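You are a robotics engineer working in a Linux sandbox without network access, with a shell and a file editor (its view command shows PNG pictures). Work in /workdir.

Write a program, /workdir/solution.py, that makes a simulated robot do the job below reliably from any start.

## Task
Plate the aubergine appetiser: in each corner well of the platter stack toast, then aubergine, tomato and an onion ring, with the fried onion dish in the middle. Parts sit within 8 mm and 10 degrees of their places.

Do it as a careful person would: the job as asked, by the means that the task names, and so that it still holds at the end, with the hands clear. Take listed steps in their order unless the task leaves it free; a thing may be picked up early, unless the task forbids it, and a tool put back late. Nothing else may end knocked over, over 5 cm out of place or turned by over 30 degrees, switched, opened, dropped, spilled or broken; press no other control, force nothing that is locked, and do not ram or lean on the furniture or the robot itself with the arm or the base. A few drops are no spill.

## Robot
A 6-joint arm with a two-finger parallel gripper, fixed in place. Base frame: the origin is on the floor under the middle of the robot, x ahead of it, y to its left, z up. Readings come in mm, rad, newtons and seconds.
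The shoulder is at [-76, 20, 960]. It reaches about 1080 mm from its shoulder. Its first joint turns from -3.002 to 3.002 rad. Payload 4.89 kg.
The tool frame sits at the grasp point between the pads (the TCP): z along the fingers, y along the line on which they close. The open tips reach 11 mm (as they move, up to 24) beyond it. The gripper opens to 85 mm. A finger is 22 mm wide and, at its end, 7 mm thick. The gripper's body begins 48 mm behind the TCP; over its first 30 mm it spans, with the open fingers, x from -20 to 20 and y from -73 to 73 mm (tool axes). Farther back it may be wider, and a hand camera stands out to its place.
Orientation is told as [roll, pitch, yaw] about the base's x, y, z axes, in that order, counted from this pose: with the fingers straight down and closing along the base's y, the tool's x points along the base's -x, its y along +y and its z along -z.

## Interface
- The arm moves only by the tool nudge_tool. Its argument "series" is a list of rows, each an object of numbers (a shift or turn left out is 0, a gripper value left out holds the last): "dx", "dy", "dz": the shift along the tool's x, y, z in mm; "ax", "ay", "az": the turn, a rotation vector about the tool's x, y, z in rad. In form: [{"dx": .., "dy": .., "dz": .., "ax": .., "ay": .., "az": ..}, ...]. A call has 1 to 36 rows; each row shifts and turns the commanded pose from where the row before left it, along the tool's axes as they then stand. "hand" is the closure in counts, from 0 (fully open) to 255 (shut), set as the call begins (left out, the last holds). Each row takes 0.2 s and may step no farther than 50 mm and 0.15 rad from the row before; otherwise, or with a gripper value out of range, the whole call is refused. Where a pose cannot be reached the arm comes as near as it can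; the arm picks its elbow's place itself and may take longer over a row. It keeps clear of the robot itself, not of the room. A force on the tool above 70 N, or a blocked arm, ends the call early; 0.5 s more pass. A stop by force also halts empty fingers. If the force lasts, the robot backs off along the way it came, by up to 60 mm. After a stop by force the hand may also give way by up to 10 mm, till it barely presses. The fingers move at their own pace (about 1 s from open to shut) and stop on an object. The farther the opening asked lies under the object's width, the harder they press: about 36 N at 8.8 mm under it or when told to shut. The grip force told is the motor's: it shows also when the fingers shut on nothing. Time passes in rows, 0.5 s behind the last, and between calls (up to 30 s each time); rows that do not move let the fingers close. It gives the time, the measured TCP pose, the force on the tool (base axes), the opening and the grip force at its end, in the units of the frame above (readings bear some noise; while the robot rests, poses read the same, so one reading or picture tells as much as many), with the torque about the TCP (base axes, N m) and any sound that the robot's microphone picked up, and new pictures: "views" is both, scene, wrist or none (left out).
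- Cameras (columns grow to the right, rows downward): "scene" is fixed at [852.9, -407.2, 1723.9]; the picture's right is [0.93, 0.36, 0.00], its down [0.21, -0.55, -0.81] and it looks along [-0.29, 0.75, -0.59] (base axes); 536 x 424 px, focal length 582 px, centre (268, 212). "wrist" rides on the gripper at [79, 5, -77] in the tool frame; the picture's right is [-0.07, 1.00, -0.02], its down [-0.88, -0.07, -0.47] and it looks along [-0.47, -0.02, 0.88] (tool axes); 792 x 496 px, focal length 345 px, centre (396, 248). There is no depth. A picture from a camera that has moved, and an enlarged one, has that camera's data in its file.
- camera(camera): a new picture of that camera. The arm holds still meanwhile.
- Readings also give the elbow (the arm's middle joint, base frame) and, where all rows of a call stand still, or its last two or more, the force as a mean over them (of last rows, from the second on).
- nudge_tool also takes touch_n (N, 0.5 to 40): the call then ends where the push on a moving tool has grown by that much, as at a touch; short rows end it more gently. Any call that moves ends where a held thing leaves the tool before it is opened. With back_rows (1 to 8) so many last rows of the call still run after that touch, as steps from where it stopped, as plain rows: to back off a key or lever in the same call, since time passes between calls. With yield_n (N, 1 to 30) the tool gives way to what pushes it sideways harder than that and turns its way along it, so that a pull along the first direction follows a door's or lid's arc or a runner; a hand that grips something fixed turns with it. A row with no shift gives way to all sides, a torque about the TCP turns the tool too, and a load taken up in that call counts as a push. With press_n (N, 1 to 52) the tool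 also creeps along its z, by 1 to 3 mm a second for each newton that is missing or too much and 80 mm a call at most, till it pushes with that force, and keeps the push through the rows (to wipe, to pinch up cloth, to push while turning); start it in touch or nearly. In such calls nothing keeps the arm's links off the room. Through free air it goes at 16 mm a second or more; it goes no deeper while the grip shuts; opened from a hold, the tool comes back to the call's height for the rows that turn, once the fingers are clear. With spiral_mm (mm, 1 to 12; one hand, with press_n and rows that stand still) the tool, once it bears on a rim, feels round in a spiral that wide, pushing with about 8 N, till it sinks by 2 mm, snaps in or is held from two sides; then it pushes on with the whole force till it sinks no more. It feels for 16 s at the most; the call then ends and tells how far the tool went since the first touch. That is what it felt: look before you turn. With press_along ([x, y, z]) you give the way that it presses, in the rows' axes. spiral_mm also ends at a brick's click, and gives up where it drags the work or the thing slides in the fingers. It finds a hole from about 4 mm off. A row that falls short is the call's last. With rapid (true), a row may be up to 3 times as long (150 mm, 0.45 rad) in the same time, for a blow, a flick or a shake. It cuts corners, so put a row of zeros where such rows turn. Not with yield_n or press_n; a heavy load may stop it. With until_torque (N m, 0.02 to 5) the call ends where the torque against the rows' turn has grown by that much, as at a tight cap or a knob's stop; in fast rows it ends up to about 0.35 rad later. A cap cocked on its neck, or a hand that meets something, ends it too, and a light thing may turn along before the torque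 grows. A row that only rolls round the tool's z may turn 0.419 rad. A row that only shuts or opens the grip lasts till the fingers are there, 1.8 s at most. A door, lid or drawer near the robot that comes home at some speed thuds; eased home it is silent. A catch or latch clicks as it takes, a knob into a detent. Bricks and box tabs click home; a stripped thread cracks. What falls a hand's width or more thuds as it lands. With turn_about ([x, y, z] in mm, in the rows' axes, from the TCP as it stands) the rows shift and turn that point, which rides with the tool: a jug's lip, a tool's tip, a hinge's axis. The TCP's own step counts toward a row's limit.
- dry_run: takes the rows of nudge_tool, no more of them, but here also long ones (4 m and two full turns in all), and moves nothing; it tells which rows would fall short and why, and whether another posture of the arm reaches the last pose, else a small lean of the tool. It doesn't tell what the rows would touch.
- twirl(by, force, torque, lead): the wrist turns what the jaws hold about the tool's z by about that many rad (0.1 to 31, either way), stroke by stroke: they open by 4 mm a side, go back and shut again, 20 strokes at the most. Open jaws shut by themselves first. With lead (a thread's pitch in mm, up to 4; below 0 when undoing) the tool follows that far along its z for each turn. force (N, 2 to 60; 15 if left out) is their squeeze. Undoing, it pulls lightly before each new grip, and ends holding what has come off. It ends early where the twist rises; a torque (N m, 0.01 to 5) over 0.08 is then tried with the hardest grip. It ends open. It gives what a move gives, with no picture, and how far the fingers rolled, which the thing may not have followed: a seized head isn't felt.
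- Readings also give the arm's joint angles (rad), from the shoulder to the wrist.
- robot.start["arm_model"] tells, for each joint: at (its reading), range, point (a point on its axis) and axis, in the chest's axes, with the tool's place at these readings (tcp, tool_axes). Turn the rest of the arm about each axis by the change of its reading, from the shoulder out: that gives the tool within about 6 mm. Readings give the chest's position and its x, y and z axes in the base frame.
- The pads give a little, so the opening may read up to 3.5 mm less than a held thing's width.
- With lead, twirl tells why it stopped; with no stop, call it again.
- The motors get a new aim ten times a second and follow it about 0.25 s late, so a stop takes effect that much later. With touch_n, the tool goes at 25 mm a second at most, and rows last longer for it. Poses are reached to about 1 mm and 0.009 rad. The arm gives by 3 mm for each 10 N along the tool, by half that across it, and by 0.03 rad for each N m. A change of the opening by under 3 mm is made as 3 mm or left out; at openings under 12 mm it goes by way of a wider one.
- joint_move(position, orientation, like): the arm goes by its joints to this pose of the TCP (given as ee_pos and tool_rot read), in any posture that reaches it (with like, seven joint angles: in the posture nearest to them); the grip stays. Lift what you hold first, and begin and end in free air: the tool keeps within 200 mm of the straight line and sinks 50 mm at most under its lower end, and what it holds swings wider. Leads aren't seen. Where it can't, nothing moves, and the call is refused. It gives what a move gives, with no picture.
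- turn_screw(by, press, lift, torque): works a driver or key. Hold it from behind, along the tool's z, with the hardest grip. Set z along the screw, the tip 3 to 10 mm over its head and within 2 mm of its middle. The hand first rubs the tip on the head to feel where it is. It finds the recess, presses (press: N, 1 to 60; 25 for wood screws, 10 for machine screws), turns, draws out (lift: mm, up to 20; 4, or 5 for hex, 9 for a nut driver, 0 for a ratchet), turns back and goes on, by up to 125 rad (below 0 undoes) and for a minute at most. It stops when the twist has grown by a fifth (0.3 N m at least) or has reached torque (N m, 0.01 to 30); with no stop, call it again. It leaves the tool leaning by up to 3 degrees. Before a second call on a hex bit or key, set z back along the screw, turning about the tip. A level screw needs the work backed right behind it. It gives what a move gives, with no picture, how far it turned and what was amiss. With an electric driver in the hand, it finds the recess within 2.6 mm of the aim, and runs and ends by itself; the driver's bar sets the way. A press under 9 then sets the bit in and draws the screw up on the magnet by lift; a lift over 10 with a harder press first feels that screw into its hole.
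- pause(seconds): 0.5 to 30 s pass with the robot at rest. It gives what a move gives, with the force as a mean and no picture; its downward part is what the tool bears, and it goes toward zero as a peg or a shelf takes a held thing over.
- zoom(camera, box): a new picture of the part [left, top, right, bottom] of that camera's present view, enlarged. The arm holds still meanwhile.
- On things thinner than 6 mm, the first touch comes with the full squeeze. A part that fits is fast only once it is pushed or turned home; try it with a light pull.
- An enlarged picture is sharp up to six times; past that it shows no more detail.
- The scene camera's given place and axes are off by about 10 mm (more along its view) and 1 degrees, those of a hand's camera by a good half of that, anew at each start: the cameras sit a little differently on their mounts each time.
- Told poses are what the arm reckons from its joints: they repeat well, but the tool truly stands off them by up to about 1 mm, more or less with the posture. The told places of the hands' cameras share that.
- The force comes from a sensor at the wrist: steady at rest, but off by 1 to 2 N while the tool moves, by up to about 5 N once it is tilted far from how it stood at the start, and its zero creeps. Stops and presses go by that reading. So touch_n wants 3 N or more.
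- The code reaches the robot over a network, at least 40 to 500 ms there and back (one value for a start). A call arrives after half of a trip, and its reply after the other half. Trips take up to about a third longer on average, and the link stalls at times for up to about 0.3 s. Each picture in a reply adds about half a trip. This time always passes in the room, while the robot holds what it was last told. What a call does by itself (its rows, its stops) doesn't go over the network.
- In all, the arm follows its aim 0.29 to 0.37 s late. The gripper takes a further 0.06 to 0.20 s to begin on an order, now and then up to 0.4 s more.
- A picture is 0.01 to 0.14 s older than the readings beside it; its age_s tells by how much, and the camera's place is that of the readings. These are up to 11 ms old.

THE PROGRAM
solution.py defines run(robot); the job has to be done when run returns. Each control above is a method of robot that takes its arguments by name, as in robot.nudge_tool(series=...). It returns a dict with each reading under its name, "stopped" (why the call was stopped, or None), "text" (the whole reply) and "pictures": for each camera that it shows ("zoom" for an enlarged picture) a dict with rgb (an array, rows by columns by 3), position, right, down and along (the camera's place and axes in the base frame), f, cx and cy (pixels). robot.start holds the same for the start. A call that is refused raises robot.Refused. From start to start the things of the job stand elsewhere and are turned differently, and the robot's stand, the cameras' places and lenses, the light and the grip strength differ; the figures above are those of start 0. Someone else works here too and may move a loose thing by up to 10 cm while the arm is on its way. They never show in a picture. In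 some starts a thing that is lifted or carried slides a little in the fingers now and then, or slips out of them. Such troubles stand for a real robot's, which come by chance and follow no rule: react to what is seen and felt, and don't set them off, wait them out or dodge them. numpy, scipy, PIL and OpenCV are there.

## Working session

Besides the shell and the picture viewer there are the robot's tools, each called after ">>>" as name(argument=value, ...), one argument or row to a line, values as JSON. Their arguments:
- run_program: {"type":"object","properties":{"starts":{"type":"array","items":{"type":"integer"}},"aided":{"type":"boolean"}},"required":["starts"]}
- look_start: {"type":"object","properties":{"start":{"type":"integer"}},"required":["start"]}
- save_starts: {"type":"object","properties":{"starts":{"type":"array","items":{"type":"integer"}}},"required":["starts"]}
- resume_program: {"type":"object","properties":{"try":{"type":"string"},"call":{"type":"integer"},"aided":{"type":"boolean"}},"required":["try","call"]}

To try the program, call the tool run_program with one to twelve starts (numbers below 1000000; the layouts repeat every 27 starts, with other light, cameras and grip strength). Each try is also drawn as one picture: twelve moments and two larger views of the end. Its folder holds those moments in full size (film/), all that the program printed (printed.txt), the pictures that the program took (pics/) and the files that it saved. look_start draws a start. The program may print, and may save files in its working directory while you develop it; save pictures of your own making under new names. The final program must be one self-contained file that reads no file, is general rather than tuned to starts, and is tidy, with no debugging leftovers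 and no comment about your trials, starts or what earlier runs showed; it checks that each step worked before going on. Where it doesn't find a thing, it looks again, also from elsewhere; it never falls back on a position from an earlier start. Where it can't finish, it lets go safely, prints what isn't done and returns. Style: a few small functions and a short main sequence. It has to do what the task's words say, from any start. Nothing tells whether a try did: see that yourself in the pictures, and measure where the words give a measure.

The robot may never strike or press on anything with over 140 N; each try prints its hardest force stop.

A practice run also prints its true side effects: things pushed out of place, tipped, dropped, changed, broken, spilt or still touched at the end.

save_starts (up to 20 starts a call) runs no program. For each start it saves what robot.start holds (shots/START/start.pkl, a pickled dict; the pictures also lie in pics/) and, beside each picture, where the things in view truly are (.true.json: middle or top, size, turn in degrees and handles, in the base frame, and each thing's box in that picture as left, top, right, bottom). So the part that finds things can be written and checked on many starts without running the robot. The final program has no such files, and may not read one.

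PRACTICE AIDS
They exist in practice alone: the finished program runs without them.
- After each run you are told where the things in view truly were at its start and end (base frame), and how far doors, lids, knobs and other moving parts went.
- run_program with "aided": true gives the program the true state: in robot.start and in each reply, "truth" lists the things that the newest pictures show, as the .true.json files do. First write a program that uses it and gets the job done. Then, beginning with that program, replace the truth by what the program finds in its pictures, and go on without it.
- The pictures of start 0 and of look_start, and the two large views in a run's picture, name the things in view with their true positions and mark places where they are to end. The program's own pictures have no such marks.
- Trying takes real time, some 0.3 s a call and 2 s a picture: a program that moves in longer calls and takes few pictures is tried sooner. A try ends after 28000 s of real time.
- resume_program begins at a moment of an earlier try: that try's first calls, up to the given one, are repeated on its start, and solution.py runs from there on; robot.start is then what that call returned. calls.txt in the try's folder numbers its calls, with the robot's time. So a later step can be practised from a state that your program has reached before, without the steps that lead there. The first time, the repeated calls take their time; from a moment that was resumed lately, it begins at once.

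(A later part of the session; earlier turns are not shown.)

```bash
cd /workdir && ls && ls runs && wc -l src/* && cat src/a_head.py src/b_vision.py
```

```text
build.sh
collect.py
explib.py
mont.py
off.py
pics
runs
shots
solution.py
src
start0
summ.py
t1.py
t2.py
tcal.py
tcol.py
tpart.py
tprof.py
003_start21
004_start21
005_start22
006_start2
006_start21
006_start23
006_start6
007_start21
008_start21
008_start23
008_start6
  127 src/a_head.py
  253 src/b_vision.py
  195 src/c_arm.py
  277 src/d_job.py
   56 src/z_dev.py
  908 total
"""Plate the aubergine appetiser.

The platter's white line calibrates the hand camera and gives the wells and the scale of the food.
Each part is measured from three sides, taken by its edge and set down level, layer by layer.
Lengths are in mm and angles in rad, in the base frame unless said otherwise.
"""
from dataclasses import dataclass, replace
from functools import cached_property
from itertools import product

import cv2
import numpy as np
from scipy import ndimage
from scipy.optimize import least_squares
from scipy.spatial.transform import Rotation

X, Y, Z = np.eye(3)
FINGERS_DOWN = np.diag([-1.0, 1.0, -1.0])
CAMERA = np.array([79.0, 5.0, -77.0])   # in the tool frame
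OPEN = 85.0
STILL = [{"dz": 0.0}]
FINGER_HULL = np.array([(side * x, y, z) for side in (1, -1)    # from the middle of a pad's tip
                        for x, y, z in ((13, -1, 2), (13, 9, 2), (13, -2, -45), (15, 28, -40), (21, 45, -70), (21, -8, -70))])
CRUISE = 100.0                          # height of the TCP over the platter on the way
PIVOT = np.array([60.0, 0.0, 960.0])    # the first joint's axis at shoulder height
HAND_LENGTH, WRIST_LINK, WRIST_ASIDE, MAX_STRETCH = 242.0, 100.0, 134.0, 810.0
WORKTOP = 870.0                         # usual kitchen height; it only aims the first look

# The platter at scale 1: half its side, half its white line, corner well offset, well depth, height.
EDGE, LINE, WELL, WELL_DEPTH, PLATTER_HEIGHT = 98.0, 94.0, 60.0, 6.0, 14.0


@dataclass(frozen=True)
class Kind:
    """A sort of part at scale 1.

    Its outline is told for the side away from the camera and the side toward it, each as radius, depth
    under the top, and the mix of red, green and blue that falls off there on the way outward.
    """
    name: str
    radius: float
    height: float
    bite: float   # how far the fingertips reach down its side
    far: tuple
    near: tuple


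TOAST = Kind("toast", 27.0, 14.0, 9.5, (26.3, 0, 1, 0, -1), (25.7, 0, -0.4, 1.2, 0))
AUBERGINE = Kind("aubergine", 25.0, 12.0, 9.5, (23.75, 0, 1, 0, -1), (23.75, 0, 1, 0, -1))
TOMATO = Kind("tomato", 22.5, 10.0, 8.0, (21.9, 0, 1, -1, 0), (21.8, 8.8, 1, -1, 0))
RING = Kind("onion ring", 18.0, 9.0, 7.0, (17.8, 0.7, 0, 1, 0), (12.45, 0.7, 0, -1, 0))
DISH = Kind("fried onion dish", 24.5, 32.0, 14.0, (24.6, 0, 1, -1.2, 0.2), (22.4, 0, -1, 2, -1))
LAYERS = (TOAST, AUBERGINE, TOMATO, RING)


@dataclass(eq=False)
class Part:
    """A round part, told by the middle of its top face and that face's normal."""
    kind: Kind
    scale: float
    top: np.ndarray
    normal: np.ndarray
    support: float = 0.0   # share of its outline that the pictures confirm

    @property
    def radius(self):
        return self.kind.radius * self.scale

    @property
    def height(self):
        return self.kind.height * self.scale


class Setback(Exception):
    """A step did not work; it may be tried again."""


class Unfinished(Exception):
    """The job cannot go on."""


# ---------------------------------------------------------------- geometry

def turn(vector):
    return Rotation.from_rotvec(vector).as_matrix()


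def length(v):
    return np.linalg.norm(v, axis=-1)


def apart(a, b):
    """Distance seen from above."""
    return length((a - b)[..., :2])


def tilt_to(normal):
    """The rotation vector that takes the vertical to this direction."""
    axis = np.cross(Z, normal)
    return axis * np.arctan2(length(axis), normal[2]) / max(length(axis), 1e-9)


def circle(count):
    angles = np.arange(count) * 2 * np.pi / count
    return np.outer(np.cos(angles), X) + np.outer(np.sin(angles), Y)


def grid(centre, span, step):
    ticks = np.arange(-span, span + step / 2, step)
    return centre + ticks[None, :, None] * X + ticks[:, None, None] * Y


def tip_reach(opening):
    """How far the fingertips stand beyond the TCP; they swing forward as they close."""
    return 0.945 * np.sqrt(57.15 ** 2 - (opening / 2 - 4.9) ** 2) - 29.7


def fingertips(position, axes, opening):
    """Points on the ends of both fingers."""
    sides = opening / 2 * np.array([1, -1, 1, -1]) + [0, 0, 7, -7]
    return position + np.array(list(product((-11, 0, 11), sides, [tip_reach(opening)]))) @ axes.T


def counts(opening):
    return int(np.clip(round(255 * (1 - opening / OPEN)), 0, 255))


# ---------------------------------------------------------------- pictures

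class View:
    """A picture with its corrected camera. Colours are relative to white; what is hidden is NaN."""

    def __init__(self, picture, mount=np.zeros(6), white=180.0):
        axes = np.column_stack([picture[key] for key in ("right", "down", "along")])
        self.eye = picture["position"] + axes @ mount[:3]
        self.axes = axes @ turn(mount[3:])
        self.f = picture["f"]
        self.centre = np.array([picture["cx"], picture["cy"]]) - 0.5
        self.picture, self.white, self.hidden = picture, white, []

    @cached_property
    def colour(self):
        colour = (self.picture["rgb"] / self.white).astype(np.float32)
        for points in self.hidden:
            cv2.fillConvexPoly(colour, cv2.convexHull(self.pixels(points).astype(np.int32)), (np.nan,) * 3)
        return colour

    def pixels(self, points):
        local = (points - self.eye) @ self.axes
        return self.centre + self.f * local[..., :2] / np.maximum(local[..., 2:], 10.0)

    def on_plane(self, pixels, z):
        rays = np.column_stack([(pixels - self.centre) / self.f, np.ones(len(pixels))]) @ self.axes.T
        return self.eye + rays * (z - self.eye[2]) / rays[:, 2:]

    def sample(self, points):
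        """The colours at a 2-D array of points."""
        return cv2.remap(self.colour, self.pixels(points).astype(np.float32), None, cv2.INTER_LINEAR,
                         borderValue=(np.nan,) * 3)


def peaks(score, least, spacing):
    """Indices of the local maxima of a score map, best first."""
    found = np.argwhere((score == ndimage.maximum_filter(score, spacing)) & (score > least))
    return sorted(map(tuple, found), key=lambda at: -score[at])


def contrast(image, inner, outer):
    """Mean under one mask minus mean under another, everywhere in the image."""
    kernel = inner / inner.sum() - outer / outer.sum()
    return cv2.filter2D(np.nan_to_num(image), -1, kernel, borderType=cv2.BORDER_CONSTANT)


# ---------------------------------------------------------------- finding the platter
# A platter pose is the array [x, y, z of its top, yaw, scale].

def blue_squares(view, around, span, scales):
    """Rough poses of what looks like the platter, best first."""
    points = grid(around, span, 3.0)
    red, green, blue = np.moveaxis(cv2.GaussianBlur(view.sample(points), (3, 3), 0), -1, 0)
    blueness = np.clip(((blue - red) / (blue + red + 0.1) - 0.1) / 0.15, 0, 1)
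    shapes = [(yaw, scale) for yaw in np.radians(np.arange(0, 90, 3)) for scale in scales]
    scores = []
    for yaw, scale in shapes:
        out = np.abs(grid(np.zeros(3), 180, 3.0) @ turn(Z * yaw)).max(-1) - EDGE * scale
        scores.append(contrast(blueness, (out > -45) & (out < -3), (out > 0) & (out < 18)))
    best = np.argmax(scores, 0)
    return [np.r_[points[at], shapes[best[at]]] for at in peaks(np.max(scores, 0), 0.25, 41)]


def line_pixels(view, platter, window):
    """Pixels on the middle of the white line, looked for within a window of where it should be."""
    half = LINE * platter[4]
    across = half + np.arange(-window - 3, window + 3.1, 0.25)
    strip = across[None, :, None] * X + np.linspace(-0.94, 0.94, 50)[:, None, None] * half * Y
    points = np.vstack([platter[:3] + strip @ turn(Z * (platter[3] + k * np.pi / 2)).T for k in range(4)])
    light = ndimage.gaussian_filter1d(np.log(view.sample(points) @ [1, 1, 0] + 0.1), 2, axis=1)
    seen = np.isfinite(light).all(1)
    points, light = points[seen, 11:-11], light[seen]
    middle = light[:, 11:-11]
    ridge = middle - np.maximum(light[:, :-22], light[:, 22:])
    peak = ridge.argmax(1)[:, None]
    weight = np.maximum(middle - np.take_along_axis(middle - 0.6 * ridge, peak, 1), 0)
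    weight = weight * (np.abs(np.arange(middle.shape[1]) - peak) <= 10) + 1e-9
    found = (points * weight[..., None]).sum(1) / weight.sum(1)[:, None]
    return view.pixels(found[ridge.max(1) > 0.12])


def line_misfit(view, pixels, platter):
    local = (view.on_plane(pixels, platter[2]) - platter[:3]) @ turn(Z * platter[3])
    return np.abs(local).max(1) - LINE * platter[4]


def fit_platter(view, platter, free=(0, 1, 3)):
    """Refine the free entries of a platter pose on its white line; also give the pixels that agree."""
    change = np.diag([1, 1, 1, 0.01, 0.01])[list(free)]
    for window in (12, 5, 2):
        pixels = line_pixels(view, platter, window)
        if len(pixels) < 20:
            return platter, pixels[:0]
        fit = least_squares(lambda step: line_misfit(view, pixels, platter + step @ change),
                            np.zeros(len(free)), loss="cauchy", f_scale=window / 5)
        platter = platter + fit.x @ change
    pixels = pixels[np.abs(fit.fun) < 1.0]
    sides = np.abs((view.on_plane(pixels, platter[2]) - platter[:3]) @ turn(Z * platter[3])).argmax(1)
    return platter, pixels if np.bincount(sides, minlength=2).min() >= 7 else pixels[:0]


def fit_mount(sightings, platter):
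    """The platter pose and the camera's shift and turn on its bracket that explain all sightings of the line."""
    spread = np.array([12, 12, 20, 0.025, 0.025, 0.025])

    def misfit(x):
        lines = [line_misfit(View(view.picture, x[5:]), pixels, x[:5]) for view, pixels in sightings]
        return np.concatenate(lines + [x[5:] / spread])

    fit = least_squares(misfit, np.r_[platter, np.zeros(6)], loss="soft_l1", f_scale=0.4, x_scale="jac")
    worst = max(np.abs(line_misfit(View(view.picture, fit.x[5:]), px, fit.x[:5])).mean() for view, px in sightings)
    return fit.x[:5], fit.x[5:], worst


# ---------------------------------------------------------------- finding the parts

def outline_offsets(view, part, window):
    """How far the edges in a view lie off the part's outline, how sharp they are, and how they go with its pose."""
    outward = circle(48) @ turn(tilt_to(part.normal)).T
    near = outward @ (view.eye - part.top) > part.radius
    outline = np.where(near[:, None], part.kind.near, part.kind.far)
    rim = part.scale * (outline[:, :1] * outward - outline[:, 1:2] * part.normal)
    steps = np.arange(-window - 1, window + 1.1, 0.2)
    colours = view.sample(part.top + rim[:, None] + steps[:, None] * outward[:, None])
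    shade = (colours * outline[:, None, 2:]).sum(-1)
    fall = -5 * ndimage.gaussian_filter1d(shade, 2.5, axis=1, order=1, mode="nearest")[:, 5:-5]
    seen = np.isfinite(fall).all(1)
    best = np.nan_to_num(fall * (1 - 0.5 * (steps[5:-5] / window) ** 2)).argmax(1)
    rays = part.top + rim - view.eye
    shift = outward - np.outer((outward * rays).sum(1) / (rays @ part.normal), part.normal)
    return np.column_stack([steps[5 + best], fall[np.arange(48), best], shift, np.cross(rim, shift)])[seen]


def fit_part(views, part, stiffness=0.02):
    """Shift and tilt a part until its outline lies on the edges in all views."""
    spring = stiffness * np.diag([1, 1, 1, 400, 400, 400])
    moved = np.zeros(6)
    for window in (9, 7, 5, 3, 2, 2):
        rows = np.vstack([outline_offsets(view, part, window) for view in views])
        offset, trust, slope = rows[:, 0], np.clip(rows[:, 1] / 0.04, 0, 1) ** 2, rows[:, 2:]
        step = np.zeros(6)
        for slack in window * np.array([1, 0.5, 0.25, 0.2]):
            weighted = slope.T * trust / (1 + ((offset - slope @ step) / slack) ** 2)
            step = np.linalg.solve(weighted @ slope + window * spring, weighted @ offset - window * spring @ moved)
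        moved += step
        part = replace(part, top=part.top + step[:3], normal=turn(step[3:]) @ part.normal)
    rows = [outline_offsets(view, part, 3) for view in views]
    shares = sorted(((np.abs(r[:, 0]) < 0.7) & (r[:, 1] > 0.015)).sum() / max(len(r), 32) for r in rows)
    return replace(part, support=np.mean(shares[-2:]))


def tint(views, part, share):
    """Redness and yellowness of the top face at this share of its radius, in the view with the least glare."""
    points = part.top + share * part.radius * circle(48) @ turn(tilt_to(part.normal)).T
    colours = [view.sample(points[None])[0] for view in views]
    tints = [-np.diff(np.log(np.nanmedian(c, 0) + 0.02)) for c in colours if np.isfinite(c).mean() > 0.5]
    return max(tints, key=sum, default=(np.nan, np.nan))


def colours_match(views, part):
    """Whether the top face has the colours of its kind."""
    red, yellow = tint(views, part, 0.85 if part.kind is RING else 0.7)
    if part.kind is RING:
        return abs(red) < 0.12 and 0 < yellow < 0.25
    if part.kind is TOMATO:
        return red > 0.4 and red > yellow + 0.2
    rim_red, rim_yellow = tint(views, part, 0.96 if part.kind is DISH else 0.92)
    return 0.04 < red < yellow and yellow > 0.2 and (rim_red > rim_yellow) == (part.kind is DISH)


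def round_spots(view, around, span):
    """Points of a level plane where a view shows a warm disc or a pale ring, with the kinds they may be."""
    points = grid(around, span, 1.5)
    red, green, blue = np.moveaxis(np.log(cv2.GaussianBlur(view.sample(points), (3, 3), 0) + 0.05), -1, 0)
    radius = length(grid(np.zeros(3), 42, 1.5))
    warm = np.clip((red - green + 0.35 * (green - blue) - 0.07) / 0.12, 0, 1)
    discs = cv2.GaussianBlur(contrast(warm, radius < 23, (radius > 29) & (radius < 40)), (0, 0), 2)

    def shifted(offset):
        return np.roll(green, np.round(offset[:2] / 1.5).astype(int), (0, 1))

    walls = [shifted(15 * way) - np.maximum(shifted(8 * way), shifted(22 * way)) for way in circle(16)]
    rings = cv2.GaussianBlur(np.clip(np.nan_to_num(walls) / 0.15, -1, 1).mean(0), (0, 0), 1)
    return ([(points[at], (TOAST, AUBERGINE, TOMATO, DISH)) for at in peaks(discs, 0.35, 15)]
            + [(points[at], (RING,)) for at in peaks(rings, 0.35, 15)])


def find_parts(views, platter, around, span, expected=()):
    """The parts near a point; fits begin at the expected parts and at all round spots."""
    fits = []

    def attempt(guess):
        seeing = [view for view in views if np.isfinite(view.sample(guess.top[None, None])).all()]
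        if len(seeing) > 1:
            part = fit_part(seeing, guess)
            foot = part.top[2] - part.height - platter[2]
            if part.support > 0.55 and part.normal[2] > 0.6 and -20 < foot < 60 and colours_match(seeing, part):
                fits.append(part)

    for guess in expected:
        attempt(guess)
    for view in views:
        for spot, kinds in round_spots(view, np.r_[around[:2], platter[2] + 8], span + 40):
            pixel = view.pixels(spot[None])
            if not any(p.support > 0.9 and apart(view.on_plane(pixel, p.top[2])[0], p.top) < 8 for p in fits):
                for kind, level in product(kinds, (-3, 6, 22)):
                    attempt(Part(kind, platter[4], view.on_plane(pixel, platter[2] + level)[0], Z))
    return uppermost(fits)


def uppermost(fits):
    """Of fits that claim the same spot keep the clearest, or a clear one that lies on top of it."""
    def lies_on(upper, lower):
        return upper.support > 0.75 and (upper.top - lower.top) @ lower.normal > 0.7 * upper.height

    parts = []
    for part in sorted(fits, key=lambda p: -p.support):
        rivals = [other for other in parts if apart(part.top, other.top) < 0.5 * (part.radius + other.radius)]
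        if all(lies_on(part, other) for other in rivals):
            parts = [other for other in parts if other not in rivals] + [part]
    return parts


def edge_points(views, around, span):
    """Points in space on the edges that all views agree on, found by sweeping a level plane upward."""
    levels = np.arange(-22, 90, 1.5)
    plane = grid(around, span, 1.0)
    agreement, contrasts = [], []
    for level in levels:
        images = [np.log(view.sample(plane + level * Z) + 0.1) for view in views]
        images = [cv2.GaussianBlur(image, (5, 5), 0.9) - cv2.GaussianBlur(image, (11, 11), 2.5) for image in images]
        slopes = np.concatenate(np.gradient(images, axis=(1, 2)), -1)
        common, spread = (slopes.mean(0) ** 2).sum(-1), slopes.var(0).sum(-1)
        agreement.append(cv2.GaussianBlur(common, (7, 7), 2) / (cv2.GaussianBlur(spread, (7, 7), 2) + 1e-5))
        contrasts.append(common - 0.4 * cv2.dilate(np.nan_to_num(common), np.ones((7, 7))))
    agreement = np.nan_to_num(agreement)
    best = agreement.argmax(0)
    sharp = np.take_along_axis(np.array(contrasts), best[None], 0)[0] > 1e-4
    return (plane + levels[best][..., None] * Z)[sharp & (agreement.max(0) > 4.5)]


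def rim_points(part):
    """Points on a part's side and top."""
    rim = part.radius * circle(72) @ turn(tilt_to(part.normal)).T
    return part.top + np.vstack([rim * 0.6, rim] + [rim - part.normal * part.height * d for d in (0.3, 0.6)])


def without(points, part):
    """The points that do not belong to this part."""
    local = (points - part.top) @ turn(tilt_to(part.normal))
    return points[length(local[:, :2]) > part.radius + 3]
```

```bash
cd /workdir && cat src/c_arm.py
```

```text
# ---------------------------------------------------------------- the arm

def attitude(yaw, lean=0.0):
    """Tool axes for a turn about the vertical and a lean about the closing line that raises the camera."""
    return turn(Z * yaw) @ FINGERS_DOWN @ turn(Y * lean)


def posture(position, axes):
    """For a tool pose: the stretch from shoulder to wrist, the first joint, and the tool's yaw against it."""
    wrist = position - HAND_LENGTH * axes[:, 2] - PIVOT
    out = np.sqrt(max(wrist[:2] @ wrist[:2] - WRIST_ASIDE ** 2, 1.0))
    swing = np.arctan2(wrist[1], wrist[0]) - np.arctan2(WRIST_ASIDE, out)
    link = np.cross(turn(-Z * swing) @ axes[:, 2], Y)
    upright = turn(-Z * swing) @ turn(-tilt_to(-axes[:, 2])) @ axes @ FINGERS_DOWN
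    stretch = length([out, 0, wrist[2]] - WRIST_LINK * link / length(link))
    return stretch, swing, np.arctan2(upright[1, 0], upright[0, 0])


def within_reach(position, axes):
    """The position, drawn toward the robot as far as the arm's length demands."""
    while posture(position, axes)[0] > MAX_STRETCH:
        position = position - 0.002 * (position - PIVOT) * [1, 1, 0]
    return position


def bearing(point):
    return np.arctan2(*(point - PIVOT)[1::-1])


def path_rows(start, goal, step):
    """Rows that ease the tool from one pose to another, turning it the way that the last joint allows."""
    ends = [np.r_[p, tilt_to(-axes[:, 2]), sum(posture(p, axes)[1:])] for p, axes in (start, goal)]
    change = ends[1] - ends[0]
    count = int(np.ceil(max(length(change[:3]) / step, length(change[3:]) / 0.12, 0.1)))
    shares = np.cumsum([0.5] + [1] * (count - 1) + [0.5]) / count
    rows, (position, axes) = [], start
    for state in ends[0] + shares[:, None] * change:
        new_axes = turn(state[3:6]) @ attitude(state[6])
        row = np.r_[(state[:3] - position) @ axes, Rotation.from_matrix(axes.T @ new_axes).as_rotvec()]
        rows.append(dict(zip(("dx", "dy", "dz", "ax", "ay", "az"), row.tolist())))
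        position, axes = state[:3], new_axes
    return rows


class Hand:
    """The robot's tool and the camera on it."""

    def __init__(self, robot):
        self.robot, self.reading = robot, robot.start
        self.mount, self.white = np.zeros(6), 180.0

    @property
    def position(self):
        return np.array(self.reading["ee_pos"])

    @property
    def axes(self):
        return Rotation.from_euler("xyz", self.reading["tool_rot"]).as_matrix() @ FINGERS_DOWN

    @property
    def opening(self):
        return self.reading["grip_width"]

    @property
    def holding(self):
        return self.reading["grip_force"] > 0.8

    def send(self, rows, **options):
        """Run rows; tell why they were stopped, if they were."""
        for first in range(0, len(rows), 36):
            self.reading = self.robot.nudge_tool(series=rows[first:first + 36], **options)
            if self.reading["stopped"]:
                break
        return self.reading["stopped"]

    def move(self, position, axes, step=45, **options):
        goal = within_reach(position, axes), axes
        stopped = self.send(path_rows((self.position, self.axes), goal, step) + STILL, **options)
        if stopped:
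            raise Setback(stopped)

    def feel_to(self, position, axes):
        """Go slowly to a pose, or up to a touch; tell how far short of it the tool is."""
        self.send(path_rows((self.position, self.axes), (position, axes), 2.0), touch_n=3)
        return length(position - self.position)

    def rise_to(self, z):
        if self.position[2] < z - 3:
            self.move(np.r_[self.position[:2], z], self.axes, step=20)

    def open_to(self, width):
        self.send(STILL * 2, hand=counts(width))

    def squeeze(self, width):
        """Shut on a part no harder than it takes to hold it; tell whether it is held."""
        for under in (4.0, 7.2, 10.4):
            self.send(STILL * 4, hand=counts(width - under))
            if self.reading["grip_force"] > 2.8:
                return True
        return False

    def to_tool(self, part):
        return replace(part, top=(part.top - self.position) @ self.axes * [1, 0, 1], normal=part.normal @ self.axes)

    def to_base(self, held):
        return replace(held, top=self.position + self.axes @ held.top, normal=self.axes @ held.normal)

    def look(self, position, axes, step=45):
        """Go to a pose and take a picture, with the fingers masked."""
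        self.move(position, axes, step, views="wrist")
        view = View(self.reading["pictures"]["wrist"], self.mount, self.white)
        finger = FINGER_HULL + [0, self.opening / 2, tip_reach(self.opening)]
        view.hidden = [self.position + (finger * [1, side, 1]) @ self.axes.T for side in (1, -1)]
        return view

    def look_from(self, eye, target):
        """Look at a point with the camera on the far side of the hand, where it reaches farthest."""
        outward = (target - eye) @ turn(Z * bearing(eye))[:, 0]
        lean = np.clip(0.34 + np.arctan2(outward, (eye - target)[2]), 0.3, 0.85)
        for lean in np.linspace(lean, 0.85, 8):
            axes = attitude(bearing(eye) - 2.85, lean)
            if posture(eye - axes @ CAMERA, axes)[0] < MAX_STRETCH - 10:
                break
        return self.look(eye - axes @ CAMERA, axes)

    def look_around(self, target, height):
        """Three views of a point, from the corners of a triangle."""
        corners = np.array([[-0.42, -0.28, 1], [-0.02, 0, 1], [-0.42, 0.28, 1]])
        eyes = target + height * corners @ turn(Z * bearing(target)).T
        if apart(eyes[2], self.position) < apart(eyes[0], self.position):
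            eyes = eyes[::-1]
        return [self.look_from(eye, target) for eye in eyes]


# ---------------------------------------------------------------- choosing poses

def crowding(position, axes, width, opening, obstacles):
    """How badly the hand, shutting from an opening onto a width, would crowd these points."""
    x, y, z = ((obstacles - position) @ axes).T
    behind = tip_reach(width) - z
    beside = np.abs(x) - np.interp(behind, [25, 40, 90, 100], [11, 20, 20, 42])
    outside = np.abs(y) - opening / 2 - np.interp(behind, [12, 70], [7, 40])
    inside = np.where(behind < 55, width / 2 - np.abs(y), -np.inf)
    across = np.maximum(outside, inside)
    gap = np.where(np.minimum(beside, across) > 0, np.hypot(beside, across), np.maximum(beside, across))
    gap = np.minimum(gap + 12 * np.maximum(-behind, 0), length(obstacles - position - axes @ CAMERA) - 25)
    return np.interp(gap, [-1, 2, 12], [1, 0.15, 0]).sum()


def awkwardness(position, axes):
    """A cost for poses at the end of the arm's length or of its last joint's range."""
    stretch, _, twist = posture(position, axes)
    return max(stretch - MAX_STRETCH + 20, 0) * 0.3 + 1e4 * (stretch > MAX_STRETCH - 3 or abs(twist) > 2.92)


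def plan_grasp(part, obstacles, worktop):
    """The position, axes and opening in which the hand takes a part with the most room to spare."""
    width, plans = 2 * part.radius, []
    for yaw, lean in product(np.radians(np.arange(0, 360, 7.5)), np.arange(0, 0.91, 0.1)):
        axes = turn(tilt_to(part.normal)) @ attitude(yaw, lean)
        corner = np.array([-11.0, 0, tip_reach(width - 3)])   # the pads' lowest corner
        inset = min(11.0, 2.0 / max(np.sin(lean), 0.01))
        lowest = part.top - part.normal * (part.kind.bite * part.scale - inset * np.sin(lean))
        position = lowest - axes @ (corner + inset * X)
        cost = awkwardness(position, axes) + 25 * lean ** 2 + 4 * lean + 0.3 * abs(posture(position, axes)[2] + 1.4)
        if cost > 1e3 or (axes @ CAMERA)[2] < 55:
            continue
        tips = fingertips(position, axes, width)
        for gap, lift in product((5.0, 3.0), (0, 2, 4)):
            raised = position + lift * part.normal
            sunk = max(worktop + 1 - lift - tips[:, 2].min(), 0)
            extra = crowding(raised, axes, width, width + 2 * gap, obstacles) + 3 * (5 - gap) + 3 * lift ** 2 + 30 * sunk
            plans.append((cost + extra, raised, axes, width + 2 * gap))
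    if not plans:
        raise Setback(f"the {part.kind.name} is out of reach")
    return min(plans, key=lambda plan: plan[0])[1:]


def level_pose(held, axes, top):
    """The pose nearest to these axes that holds a part, given in the tool frame, level with its top at a point."""
    axes = turn(-tilt_to(axes @ held.normal)) @ axes
    return top - axes @ held.top, axes


def plan_set_down(held, axes, top, obstacles):
    """Tool axes for setting a held part down with room to spare and little turning."""
    twist = posture(top, axes)[2]

    def cost(pose):
        width = 2 * held.radius
        return awkwardness(*pose) + crowding(*pose, width, width + 10, obstacles) + abs(posture(*pose)[2] - 0.9 * twist)

    return min((level_pose(held, turn(Z * yaw) @ axes, top) for yaw in np.arange(0, 6.2, 0.2)), key=cost)[1]
```

```bash
cd /workdir && cat src/d_job.py src/z_dev.py build.sh
```

```text
# ---------------------------------------------------------------- taking stock

def sight_platter(view, around, span, scales, free):
    """The platter's pose and line pixels in a view that shows most of it, or None."""
    for rough in blue_squares(view, around, span, scales)[:3]:
        platter, pixels = fit_platter(view, rough, free)
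        if len(pixels) > 70:
            return platter, pixels
    return None


def aim(hand, target, twist, lean, distance):
    """Look at a point from a distance, with the tool turned and leaning as told."""
    axes = attitude(bearing(target) + twist, lean)
    return hand.look(target - axes @ (CAMERA + distance * turn(-0.3 * Y) @ Z), axes)


def find_platter(hand):
    """A first platter pose: try what the scene camera suggests, then look all round the robot."""
    scene = View(hand.robot.camera(camera="scene")["pictures"]["scene"])
    foot = np.r_[PIVOT[:2], WORKTOP]
    hints = [pose[:3] for pose in blue_squares(scene, foot, 1100, [1.0]) if 450 < apart(pose[:3], foot) < 1000]
    sweep = [foot + 700 * turn(Z * (bearing(hand.position) + by)) @ X for by in (0, 0.6, 1.2, 0.3, -0.6, -1.2)]
    for spot in hints[:3] + sweep:
        found = sight_platter(aim(hand, spot, -0.2, 0, 380), spot, 450, [0.9, 0.97, 1.04, 1.11], (0, 1, 3, 4))
        if found:
            return found[0]
    raise Unfinished("the platter was not found")


def calibrate(hand):
    """Measure the platter, the camera's seat on its bracket and its white, from views all round the platter."""
    for _ in range(3):
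        platter, sightings = find_platter(hand), []
        for twist, lean in ((2.4, 0.6), (1.2, -0.35), (-0.2, 0.45), (-0.2, -0.4), (-1.6, 0.5), (-2.7, -0.2),
                            (-2.8, 0.8)):
            view = aim(hand, platter[:3], twist, lean, 250 - 40 * lean)
            found = sight_platter(view, platter[:3], 280, platter[4] + np.array([-0.05, 0, 0.05]), (0, 1, 3, 4))
            if found:
                platter = found[0]
                sightings.append((view, found[1]))
        if len(sightings) >= 6:
            platter, mount, misfit = fit_mount(sightings, platter)
            if misfit < 0.7:
                line = [view.picture["rgb"][tuple(np.round(px).astype(int).T[::-1])] for view, px in sightings]
                hand.mount, hand.white = mount, np.median(np.vstack(line), 0)
                return platter
    raise Unfinished("the views of the platter do not agree")


def track_platter(view, platter):
    """The platter's pose in a view from well above, wherever it has been shifted to, or None."""
    found = sight_platter(view, platter[:3], 330, [platter[4]], (0, 1, 3))
    if not found:
        return None
    moved = found[0]
    moved[3] -= np.round((moved[3] - platter[3]) / (np.pi / 2)) * np.pi / 2
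    return moved


def places(platter):
    """Where all parts belong, in the order of plating: four layers of four, then the dish."""
    scale, axes = platter[4], turn(Z * platter[3])
    corners = WELL * np.array([[1, 1, 0], [-1, 1, 0], [-1, -1, 0], [1, -1, 0]])
    tops = np.cumsum([kind.height for kind in LAYERS]) - WELL_DEPTH
    layout = [(kind, corner + top * Z) for kind, top in zip(LAYERS, tops) for corner in corners]
    layout.append((DISH, (DISH.height - WELL_DEPTH) * Z))
    return [Part(kind, scale, platter[:3] + scale * axes @ top, Z) for kind, top in layout]


def seated(part, place):
    """Whether a part sits in a place, well inside the 8 mm and 10 degrees allowed."""
    return (part.kind is place.kind and apart(part.top, place.top) < 5
            and abs(part.top[2] - place.top[2]) < 3.5 and length(tilt_to(part.normal)) < 0.1)


def on_platter(part, platter):
    return np.abs((part.top - platter[:3]) @ turn(Z * platter[3]))[:2].max() < EDGE * platter[4] + 5


class Plating:
    """What is known about the platter and the food, and the steps of the job."""

    def __init__(self, hand):
        self.hand = hand
        self.platter = None
        self.filled = set()      # indices of the places that hold their part
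        self.strays = []         # parts that lie on the platter but in no place
        self.obstacles = None    # points on and round the platter
        self.stock = []          # parts beside the platter
        self.vacated = []        # where parts lay level before they were taken
        self.bumps = []          # where the fingertips met something unseen

    def above(self, height):
        return self.platter[2] + height

    def inspect(self):
        """Find the platter anew and see what lies on it."""
        for height in (270, 270, 340, 270, 400, 270):
            views = self.hand.look_around(self.platter[:3], height)
            poses = [pose for view in views if (pose := track_platter(view, self.platter)) is not None]
            steady = len(poses) > 1 and all(apart(pose[:3], poses[-1][:3]) < 2.5 for pose in poses)
            centred = poses and apart(poses[-1][:3], self.platter[:3]) < 25
            if poses:
                self.platter = np.mean(poses, 0) if steady else poses[-1]
            if steady and centred:
                return self.note_contents(views)
        raise Unfinished("the platter is lost from sight")

    def note_contents(self, views):
        goals = places(self.platter)
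        parts = [p for p in find_parts(views, self.platter, self.platter[:3], 130, goals) if on_platter(p, self.platter)]
        self.strays = [part for part in parts if not any(seated(part, goal) for goal in goals)]
        shown = [goal for goal in goals if any(seated(part, goal) for part in parts)]

        def beneath(goal, others, within):
            return any(apart(goal.top, other.top) < within and goal.top[2] < other.top[2] + 1 for other in others)

        covers = [replace(stray, top=stray.top - Z * (stray.height - 3)) for stray in self.strays]
        self.filled = {index for index, goal in enumerate(goals)
                       if beneath(goal, shown, 1) or index in self.filled and beneath(goal, covers, 45)}
        self.obstacles = np.vstack([edge_points(views, self.platter[:3], 170)] + [rim_points(p) for p in parts])

    def survey(self, kind):
        """Look along the worktop on both sides of the platter, from other places again while a kind is missing."""
        quarters = np.round((bearing(self.platter[:3]) - self.platter[3]) / (np.pi / 2))
        across, along, _ = turn(Z * (self.platter[3] + quarters * np.pi / 2)).T
        for back, height, end in ((-90, 320, 420), (-170, 290, -480), (-10, 360, 540)):
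            spots = [self.platter[:3] + along * way for way in np.linspace(-end, end, 8)]
            views = [self.hand.look_from(spot + across * back + Z * height, spot + across * (back + 70)) for spot in spots]
            parts = find_parts(views, self.platter, self.platter[:3], abs(end) + 180)
            self.stock = [part for part in parts if not on_platter(part, self.platter)]
            if any(part.kind is kind for part in self.stock):
                return
        raise Unfinished(f"no further {kind.name} was found")

    def choose(self, kind):
        """Take the clearest and nearest part of a kind off the list of stock."""
        if not any(part.kind is kind for part in self.stock):
            self.survey(kind)
        part = min((part for part in self.stock if part.kind is kind),
                   key=lambda part: (part.support < 0.75, apart(part.top, self.platter[:3])))
        self.stock.remove(part)
        return part

    def measure(self, guess):
        """Look closely at where a part was last seen; give it and the points of what stands round it."""
        for _ in range(3):
            centre = np.r_[guess.top[:2], self.platter[2]]
            views = self.hand.look_around(centre + 8 * Z, 220)
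            parts = find_parts(views, self.platter, centre, 120, [guess])
            loose = [part for part in parts
                     if part.kind is guess.kind and not any(seated(part, goal) for goal in places(self.platter))]
            if not loose:
                break
            guess = min(loose, key=lambda part: length(part.top - guess.top))
            if apart(guess.top, centre) < 25:
                rims = [rim_points(part) for part in parts if part is not guess]
                return guess, np.vstack([without(edge_points(views, centre, 100), guess)] + rims + self.bumps)
        raise Setback(f"the {guess.kind.name} is not where it was seen")

    def pick(self, guess):
        """Take a part by its edge and lift it; give its pose in the tool frame."""
        hand = self.hand
        part, obstacles = self.measure(guess)
        position, axes, opening = plan_grasp(part, obstacles, self.above(-PLATTER_HEIGHT * part.scale))
        hover = position + (part.kind.bite + 12) * part.normal
        hand.move(np.r_[hover[:2], self.above(CRUISE)], axes, hand=counts(opening))
        again = fit_part([hand.look(hover, axes, step=25)], part, stiffness=1.0)
        if again.support < 0.4 or length(again.top - part.top) > 3.5:
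            self.stock.append(part)
            raise Setback(f"the {part.kind.name} has moved")
        hand.move(hover - 7 * part.normal, axes)
        if hand.feel_to(position, axes) > 2.5:
            self.bumps.append(fingertips(hand.position, axes, opening).repeat(10, 0))
            self.stock.append(part)
            raise Setback(f"a finger met something beside the {part.kind.name}")
        if not hand.squeeze(2 * part.radius):
            self.stock.append(part)
            raise Setback(f"the fingers missed the {part.kind.name}")
        if part.normal[2] > 0.995 and not on_platter(part, self.platter):
            self.vacated.append(part)
        held = hand.to_tool(part)
        hand.move(hand.position + 20 * part.normal, hand.axes, step=8)
        return held

    def carry(self, held, goal, obstacles):
        """Bring the held part level over a goal; give the view there and the part as it now sits in the fingers."""
        hand = self.hand
        axes = plan_set_down(held, hand.axes, goal.top, without(obstacles, goal))
        position, axes = level_pose(held, axes, goal.top + 25 * Z)
        hand.rise_to(self.above(CRUISE))
        hand.move(np.r_[position[:2], self.above(CRUISE)], axes, step=35)
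        view = hand.look(position, axes, step=20)
        if not hand.holding:
            raise Setback(f"the {held.kind.name} slipped out of the fingers")
        seen = fit_part([view], hand.to_base(held), stiffness=0.3)
        return view, hand.to_tool(seen) if seen.support > 0.5 else held

    def set_down(self, held, goal):
        """Lower the held part onto a goal, let go and lift the hand away."""
        hand = self.hand
        position, axes = level_pose(held, hand.axes, goal.top + 0.5 * Z)
        floor = max(goal.top[2] - goal.height, self.above(0) if on_platter(goal, self.platter) else -np.inf)
        position[2] += max(floor + 1 - fingertips(position, axes, hand.opening)[:, 2].min(), 0)
        hand.move(position + 8 * Z, axes, step=8)
        hand.feel_to(position, axes)
        self.let_go()

    def let_go(self):
        hand = self.hand
        hand.open_to(hand.opening + 12 * hand.holding)
        hand.move(hand.position + 20 * Z, hand.axes, step=10)
        hand.rise_to(self.above(CRUISE))
        hand.open_to(OPEN)

    def place(self, held, index):
        """Put the held part in a place on the platter, following the platter if it has been shifted."""
        for _ in range(3):
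            view, held = self.carry(held, places(self.platter)[index], self.obstacles)
            platter, pixels = fit_platter(view, self.platter)
            if len(pixels) and apart(platter[:3], self.platter[:3]) < 4:
                return self.set_down(held, places(platter)[index])
            axes = self.hand.axes
            self.hand.rise_to(self.above(CRUISE))
            view = self.hand.look(self.platter[:3] - axes @ (CAMERA + 270 * turn(-0.25 * Y) @ Z), axes, step=30)
            platter = track_platter(view, self.platter)
            if platter is not None:
                self.obstacles = self.obstacles + platter[:3] - self.platter[:3]
                self.platter = platter
        raise Setback("the platter's line is not to be seen")

    def put_aside(self, held):
        """Lay the held part where another one lay before."""
        if not self.vacated:
            raise Unfinished(f"there is no free spot for the {held.kind.name}")
        spot = max(self.vacated, key=lambda part: part.radius)
        self.vacated.remove(spot)
        goal = replace(held, top=spot.top + (held.height - spot.height) * Z, normal=Z)
        self.set_down(self.carry(held, goal, np.vstack([rim_points(p) for p in self.stock + [goal]]))[1], goal)
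        self.stock.append(goal)

    def step(self, index):
        """Fill a place, after clearing away what lies astray on the platter."""
        kind = places(self.platter)[index].kind
        part = max(self.strays, key=lambda stray: stray.top[2]) if self.strays else self.choose(kind)
        held = None
        try:
            held = self.pick(part)
            if part.kind is kind and len(self.strays) < 2:
                self.place(held, index)
            else:
                self.put_aside(held)
        except Setback as setback:
            print(f"Trying again: {setback}")
            if held and self.hand.holding:
                self.put_aside(held)
            else:
                if held:
                    self.stock.append(self.hand.to_base(held))
                self.let_go()


def run(robot):
    job = Plating(Hand(robot))
    steps = range(4 * len(LAYERS) + 1)
    try:
        job.platter = calibrate(job.hand)
        for _ in range(2 * len(steps)):
            job.inspect()
            missing = [index for index in steps if index not in job.filled]
            if not missing:
                return print("The appetiser is plated.")
            job.step(missing[0])
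        raise Unfinished("too many tries")
    except (Setback, Unfinished, robot.Refused) as trouble:
        print(f"Not finished ({trouble}); {len(steps) - len(job.filled)} parts are not in place.")


# ---- dev only
import pickle as _pk, time as _time, traceback as _tb
np.set_printoptions(precision=1, suppress=True, linewidth=200)
_LOG = []; _EV = []
def _say(*a):
    _EV.append(f"[{len(_LOG)}|p{sum(len(r[2].get('pictures', {})) for r in _LOG)}] " + ' '.join(map(str, a)))
def _ps(p): return f"{p.kind.name[:5]} {p.top} t{np.degrees(length(tilt_to(p.normal * np.sign(p.normal[2])))):.0f} s{p.support:.2f}"
class _Rec:
    def __init__(s, robot): s.r = robot; s.start = robot.start; s.Refused = robot.Refused
    def __getattr__(s, n):
        def f(**k):
            r = getattr(s.r, n)(**k); q = dict(r); q.pop('truth', None)
            q['pictures'] = {c: {a: b for a, b in p.items() if a != 'rgb'} for c, p in (r.get('pictures') or {}).items()}
            _LOG.append((n, k, q))
            if r.get('stopped'): _say('STOPPED', r['stopped'][:90], r.get('force'))
            return r
        return f
def _wrap(obj, name, fn):
    g = globals() if obj is None else None
    old = g[name] if g else getattr(obj, name)
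    def new(*a, **k):
        out = old(*a, **k); fn(out, *a, **k); return out
    if g: g[name] = new
    else: setattr(obj, name, new)
_ST = {}
_wrap(None, 'fit_mount', lambda o, *a: _say('CAL', o[0][:3], np.degrees(o[0][3]).round(1), o[0][4].round(3), o[1][:3], np.degrees(o[1][3:]), round(o[2], 2)))
_wrap(None, 'find_parts', lambda o, *a: _ST.update(parts=o))
def _insp(o, s, v):
    G = places(s.platter); on = [p for p in _ST['parts'] if on_platter(p, s.platter)]
    d = [(min((g for g in G if g.kind is p.kind), key=lambda g: apart(g.top, p.top)), p) for p in on if p not in s.strays]
    _say('INSPECT', s.platter[:2], len(s.filled), 'strays', [_ps(p) for p in s.strays], ' '.join(f"{p.kind.name[:3]}:{apart(g.top, p.top):.1f}/{p.top[2] - g.top[2]:.1f}/{np.degrees(length(tilt_to(p.normal))):.0f}/{p.support:.2f}" for g, p in d))
_wrap(Plating, 'note_contents', _insp)
_wrap(Plating, 'survey', lambda o, s, k: _say('SURVEY', len(s.stock), '; '.join(_ps(p) for p in s.stock)))
_wrap(Plating, 'measure', lambda o, s, g: _say('MEASURE', _ps(o[0]), 'shift', o[0].top - g.top, len(o[1])))
_wrap(None, 'plan_grasp', lambda o, p, ob, w: _say('GRASP lean', round(float(np.arccos(np.clip(-o[1][:, 2] @ p.normal, -1, 1))), 2), 'gap', round(o[2] / 2 - p.radius, 1), 'post', np.array(posture(o[0], o[1])), 'bite', round(float(((p.top - fingertips(o[0], o[1], 2 * p.radius - 3)) @ p.normal).max()), 1), 'crowd', round(crowding(o[0], o[1], 2 * p.radius, o[2], ob), 1)))
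_wrap(Hand, 'squeeze', lambda o, s, w: _say('SQUEEZE', round(w, 1), s.opening, s.reading['grip_force'], s.reading['force']))
_wrap(Hand, 'feel_to', lambda o, s, p, a: _say('FEEL', s.position - p, s.reading['force'], s.reading['grip_force']))
def _one(o, views, p, stiffness=None):
    if stiffness: h = _ST['hand']; _say('ONEVIEW', stiffness, (o.top - p.top) @ h.axes, np.degrees((o.normal - p.normal) @ h.axes), round(o.support, 2))
_wrap(None, 'fit_part', _one)
_wrap(Hand, '__init__', lambda o, s, r: _ST.update(hand=s))
_print = print
def print(*a):
    _say('PRINT', *a); _print(*a); _ST['n'] = _ST.get('n', 0) + 1
    if _ST['n'] == 8: raise Unfinished('dev limit')
_run = run
def run(robot):
    t = _time.process_time()
    try: _run(_Rec(robot))
    except Exception: _say(_tb.format_exc()); raise
    finally:
        _say('CPU', round(_time.process_time() - t))
        if type(robot).__name__ != 'Replay':
            _pk.dump(({k: v for k, v in robot.start.items() if k != 'pictures'}, _LOG), open('log.pkl', 'wb')); open('events.txt', 'w').write('\n'.join(_EV) + '\n')
#!/bin/sh
cd /workdir; cat src/a_head.py src/b_vision.py src/c_arm.py src/d_job.py > solution.py
[ "$1" = final ] || cat src/z_dev.py >> solution.py
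python3 -c "import solution"
```

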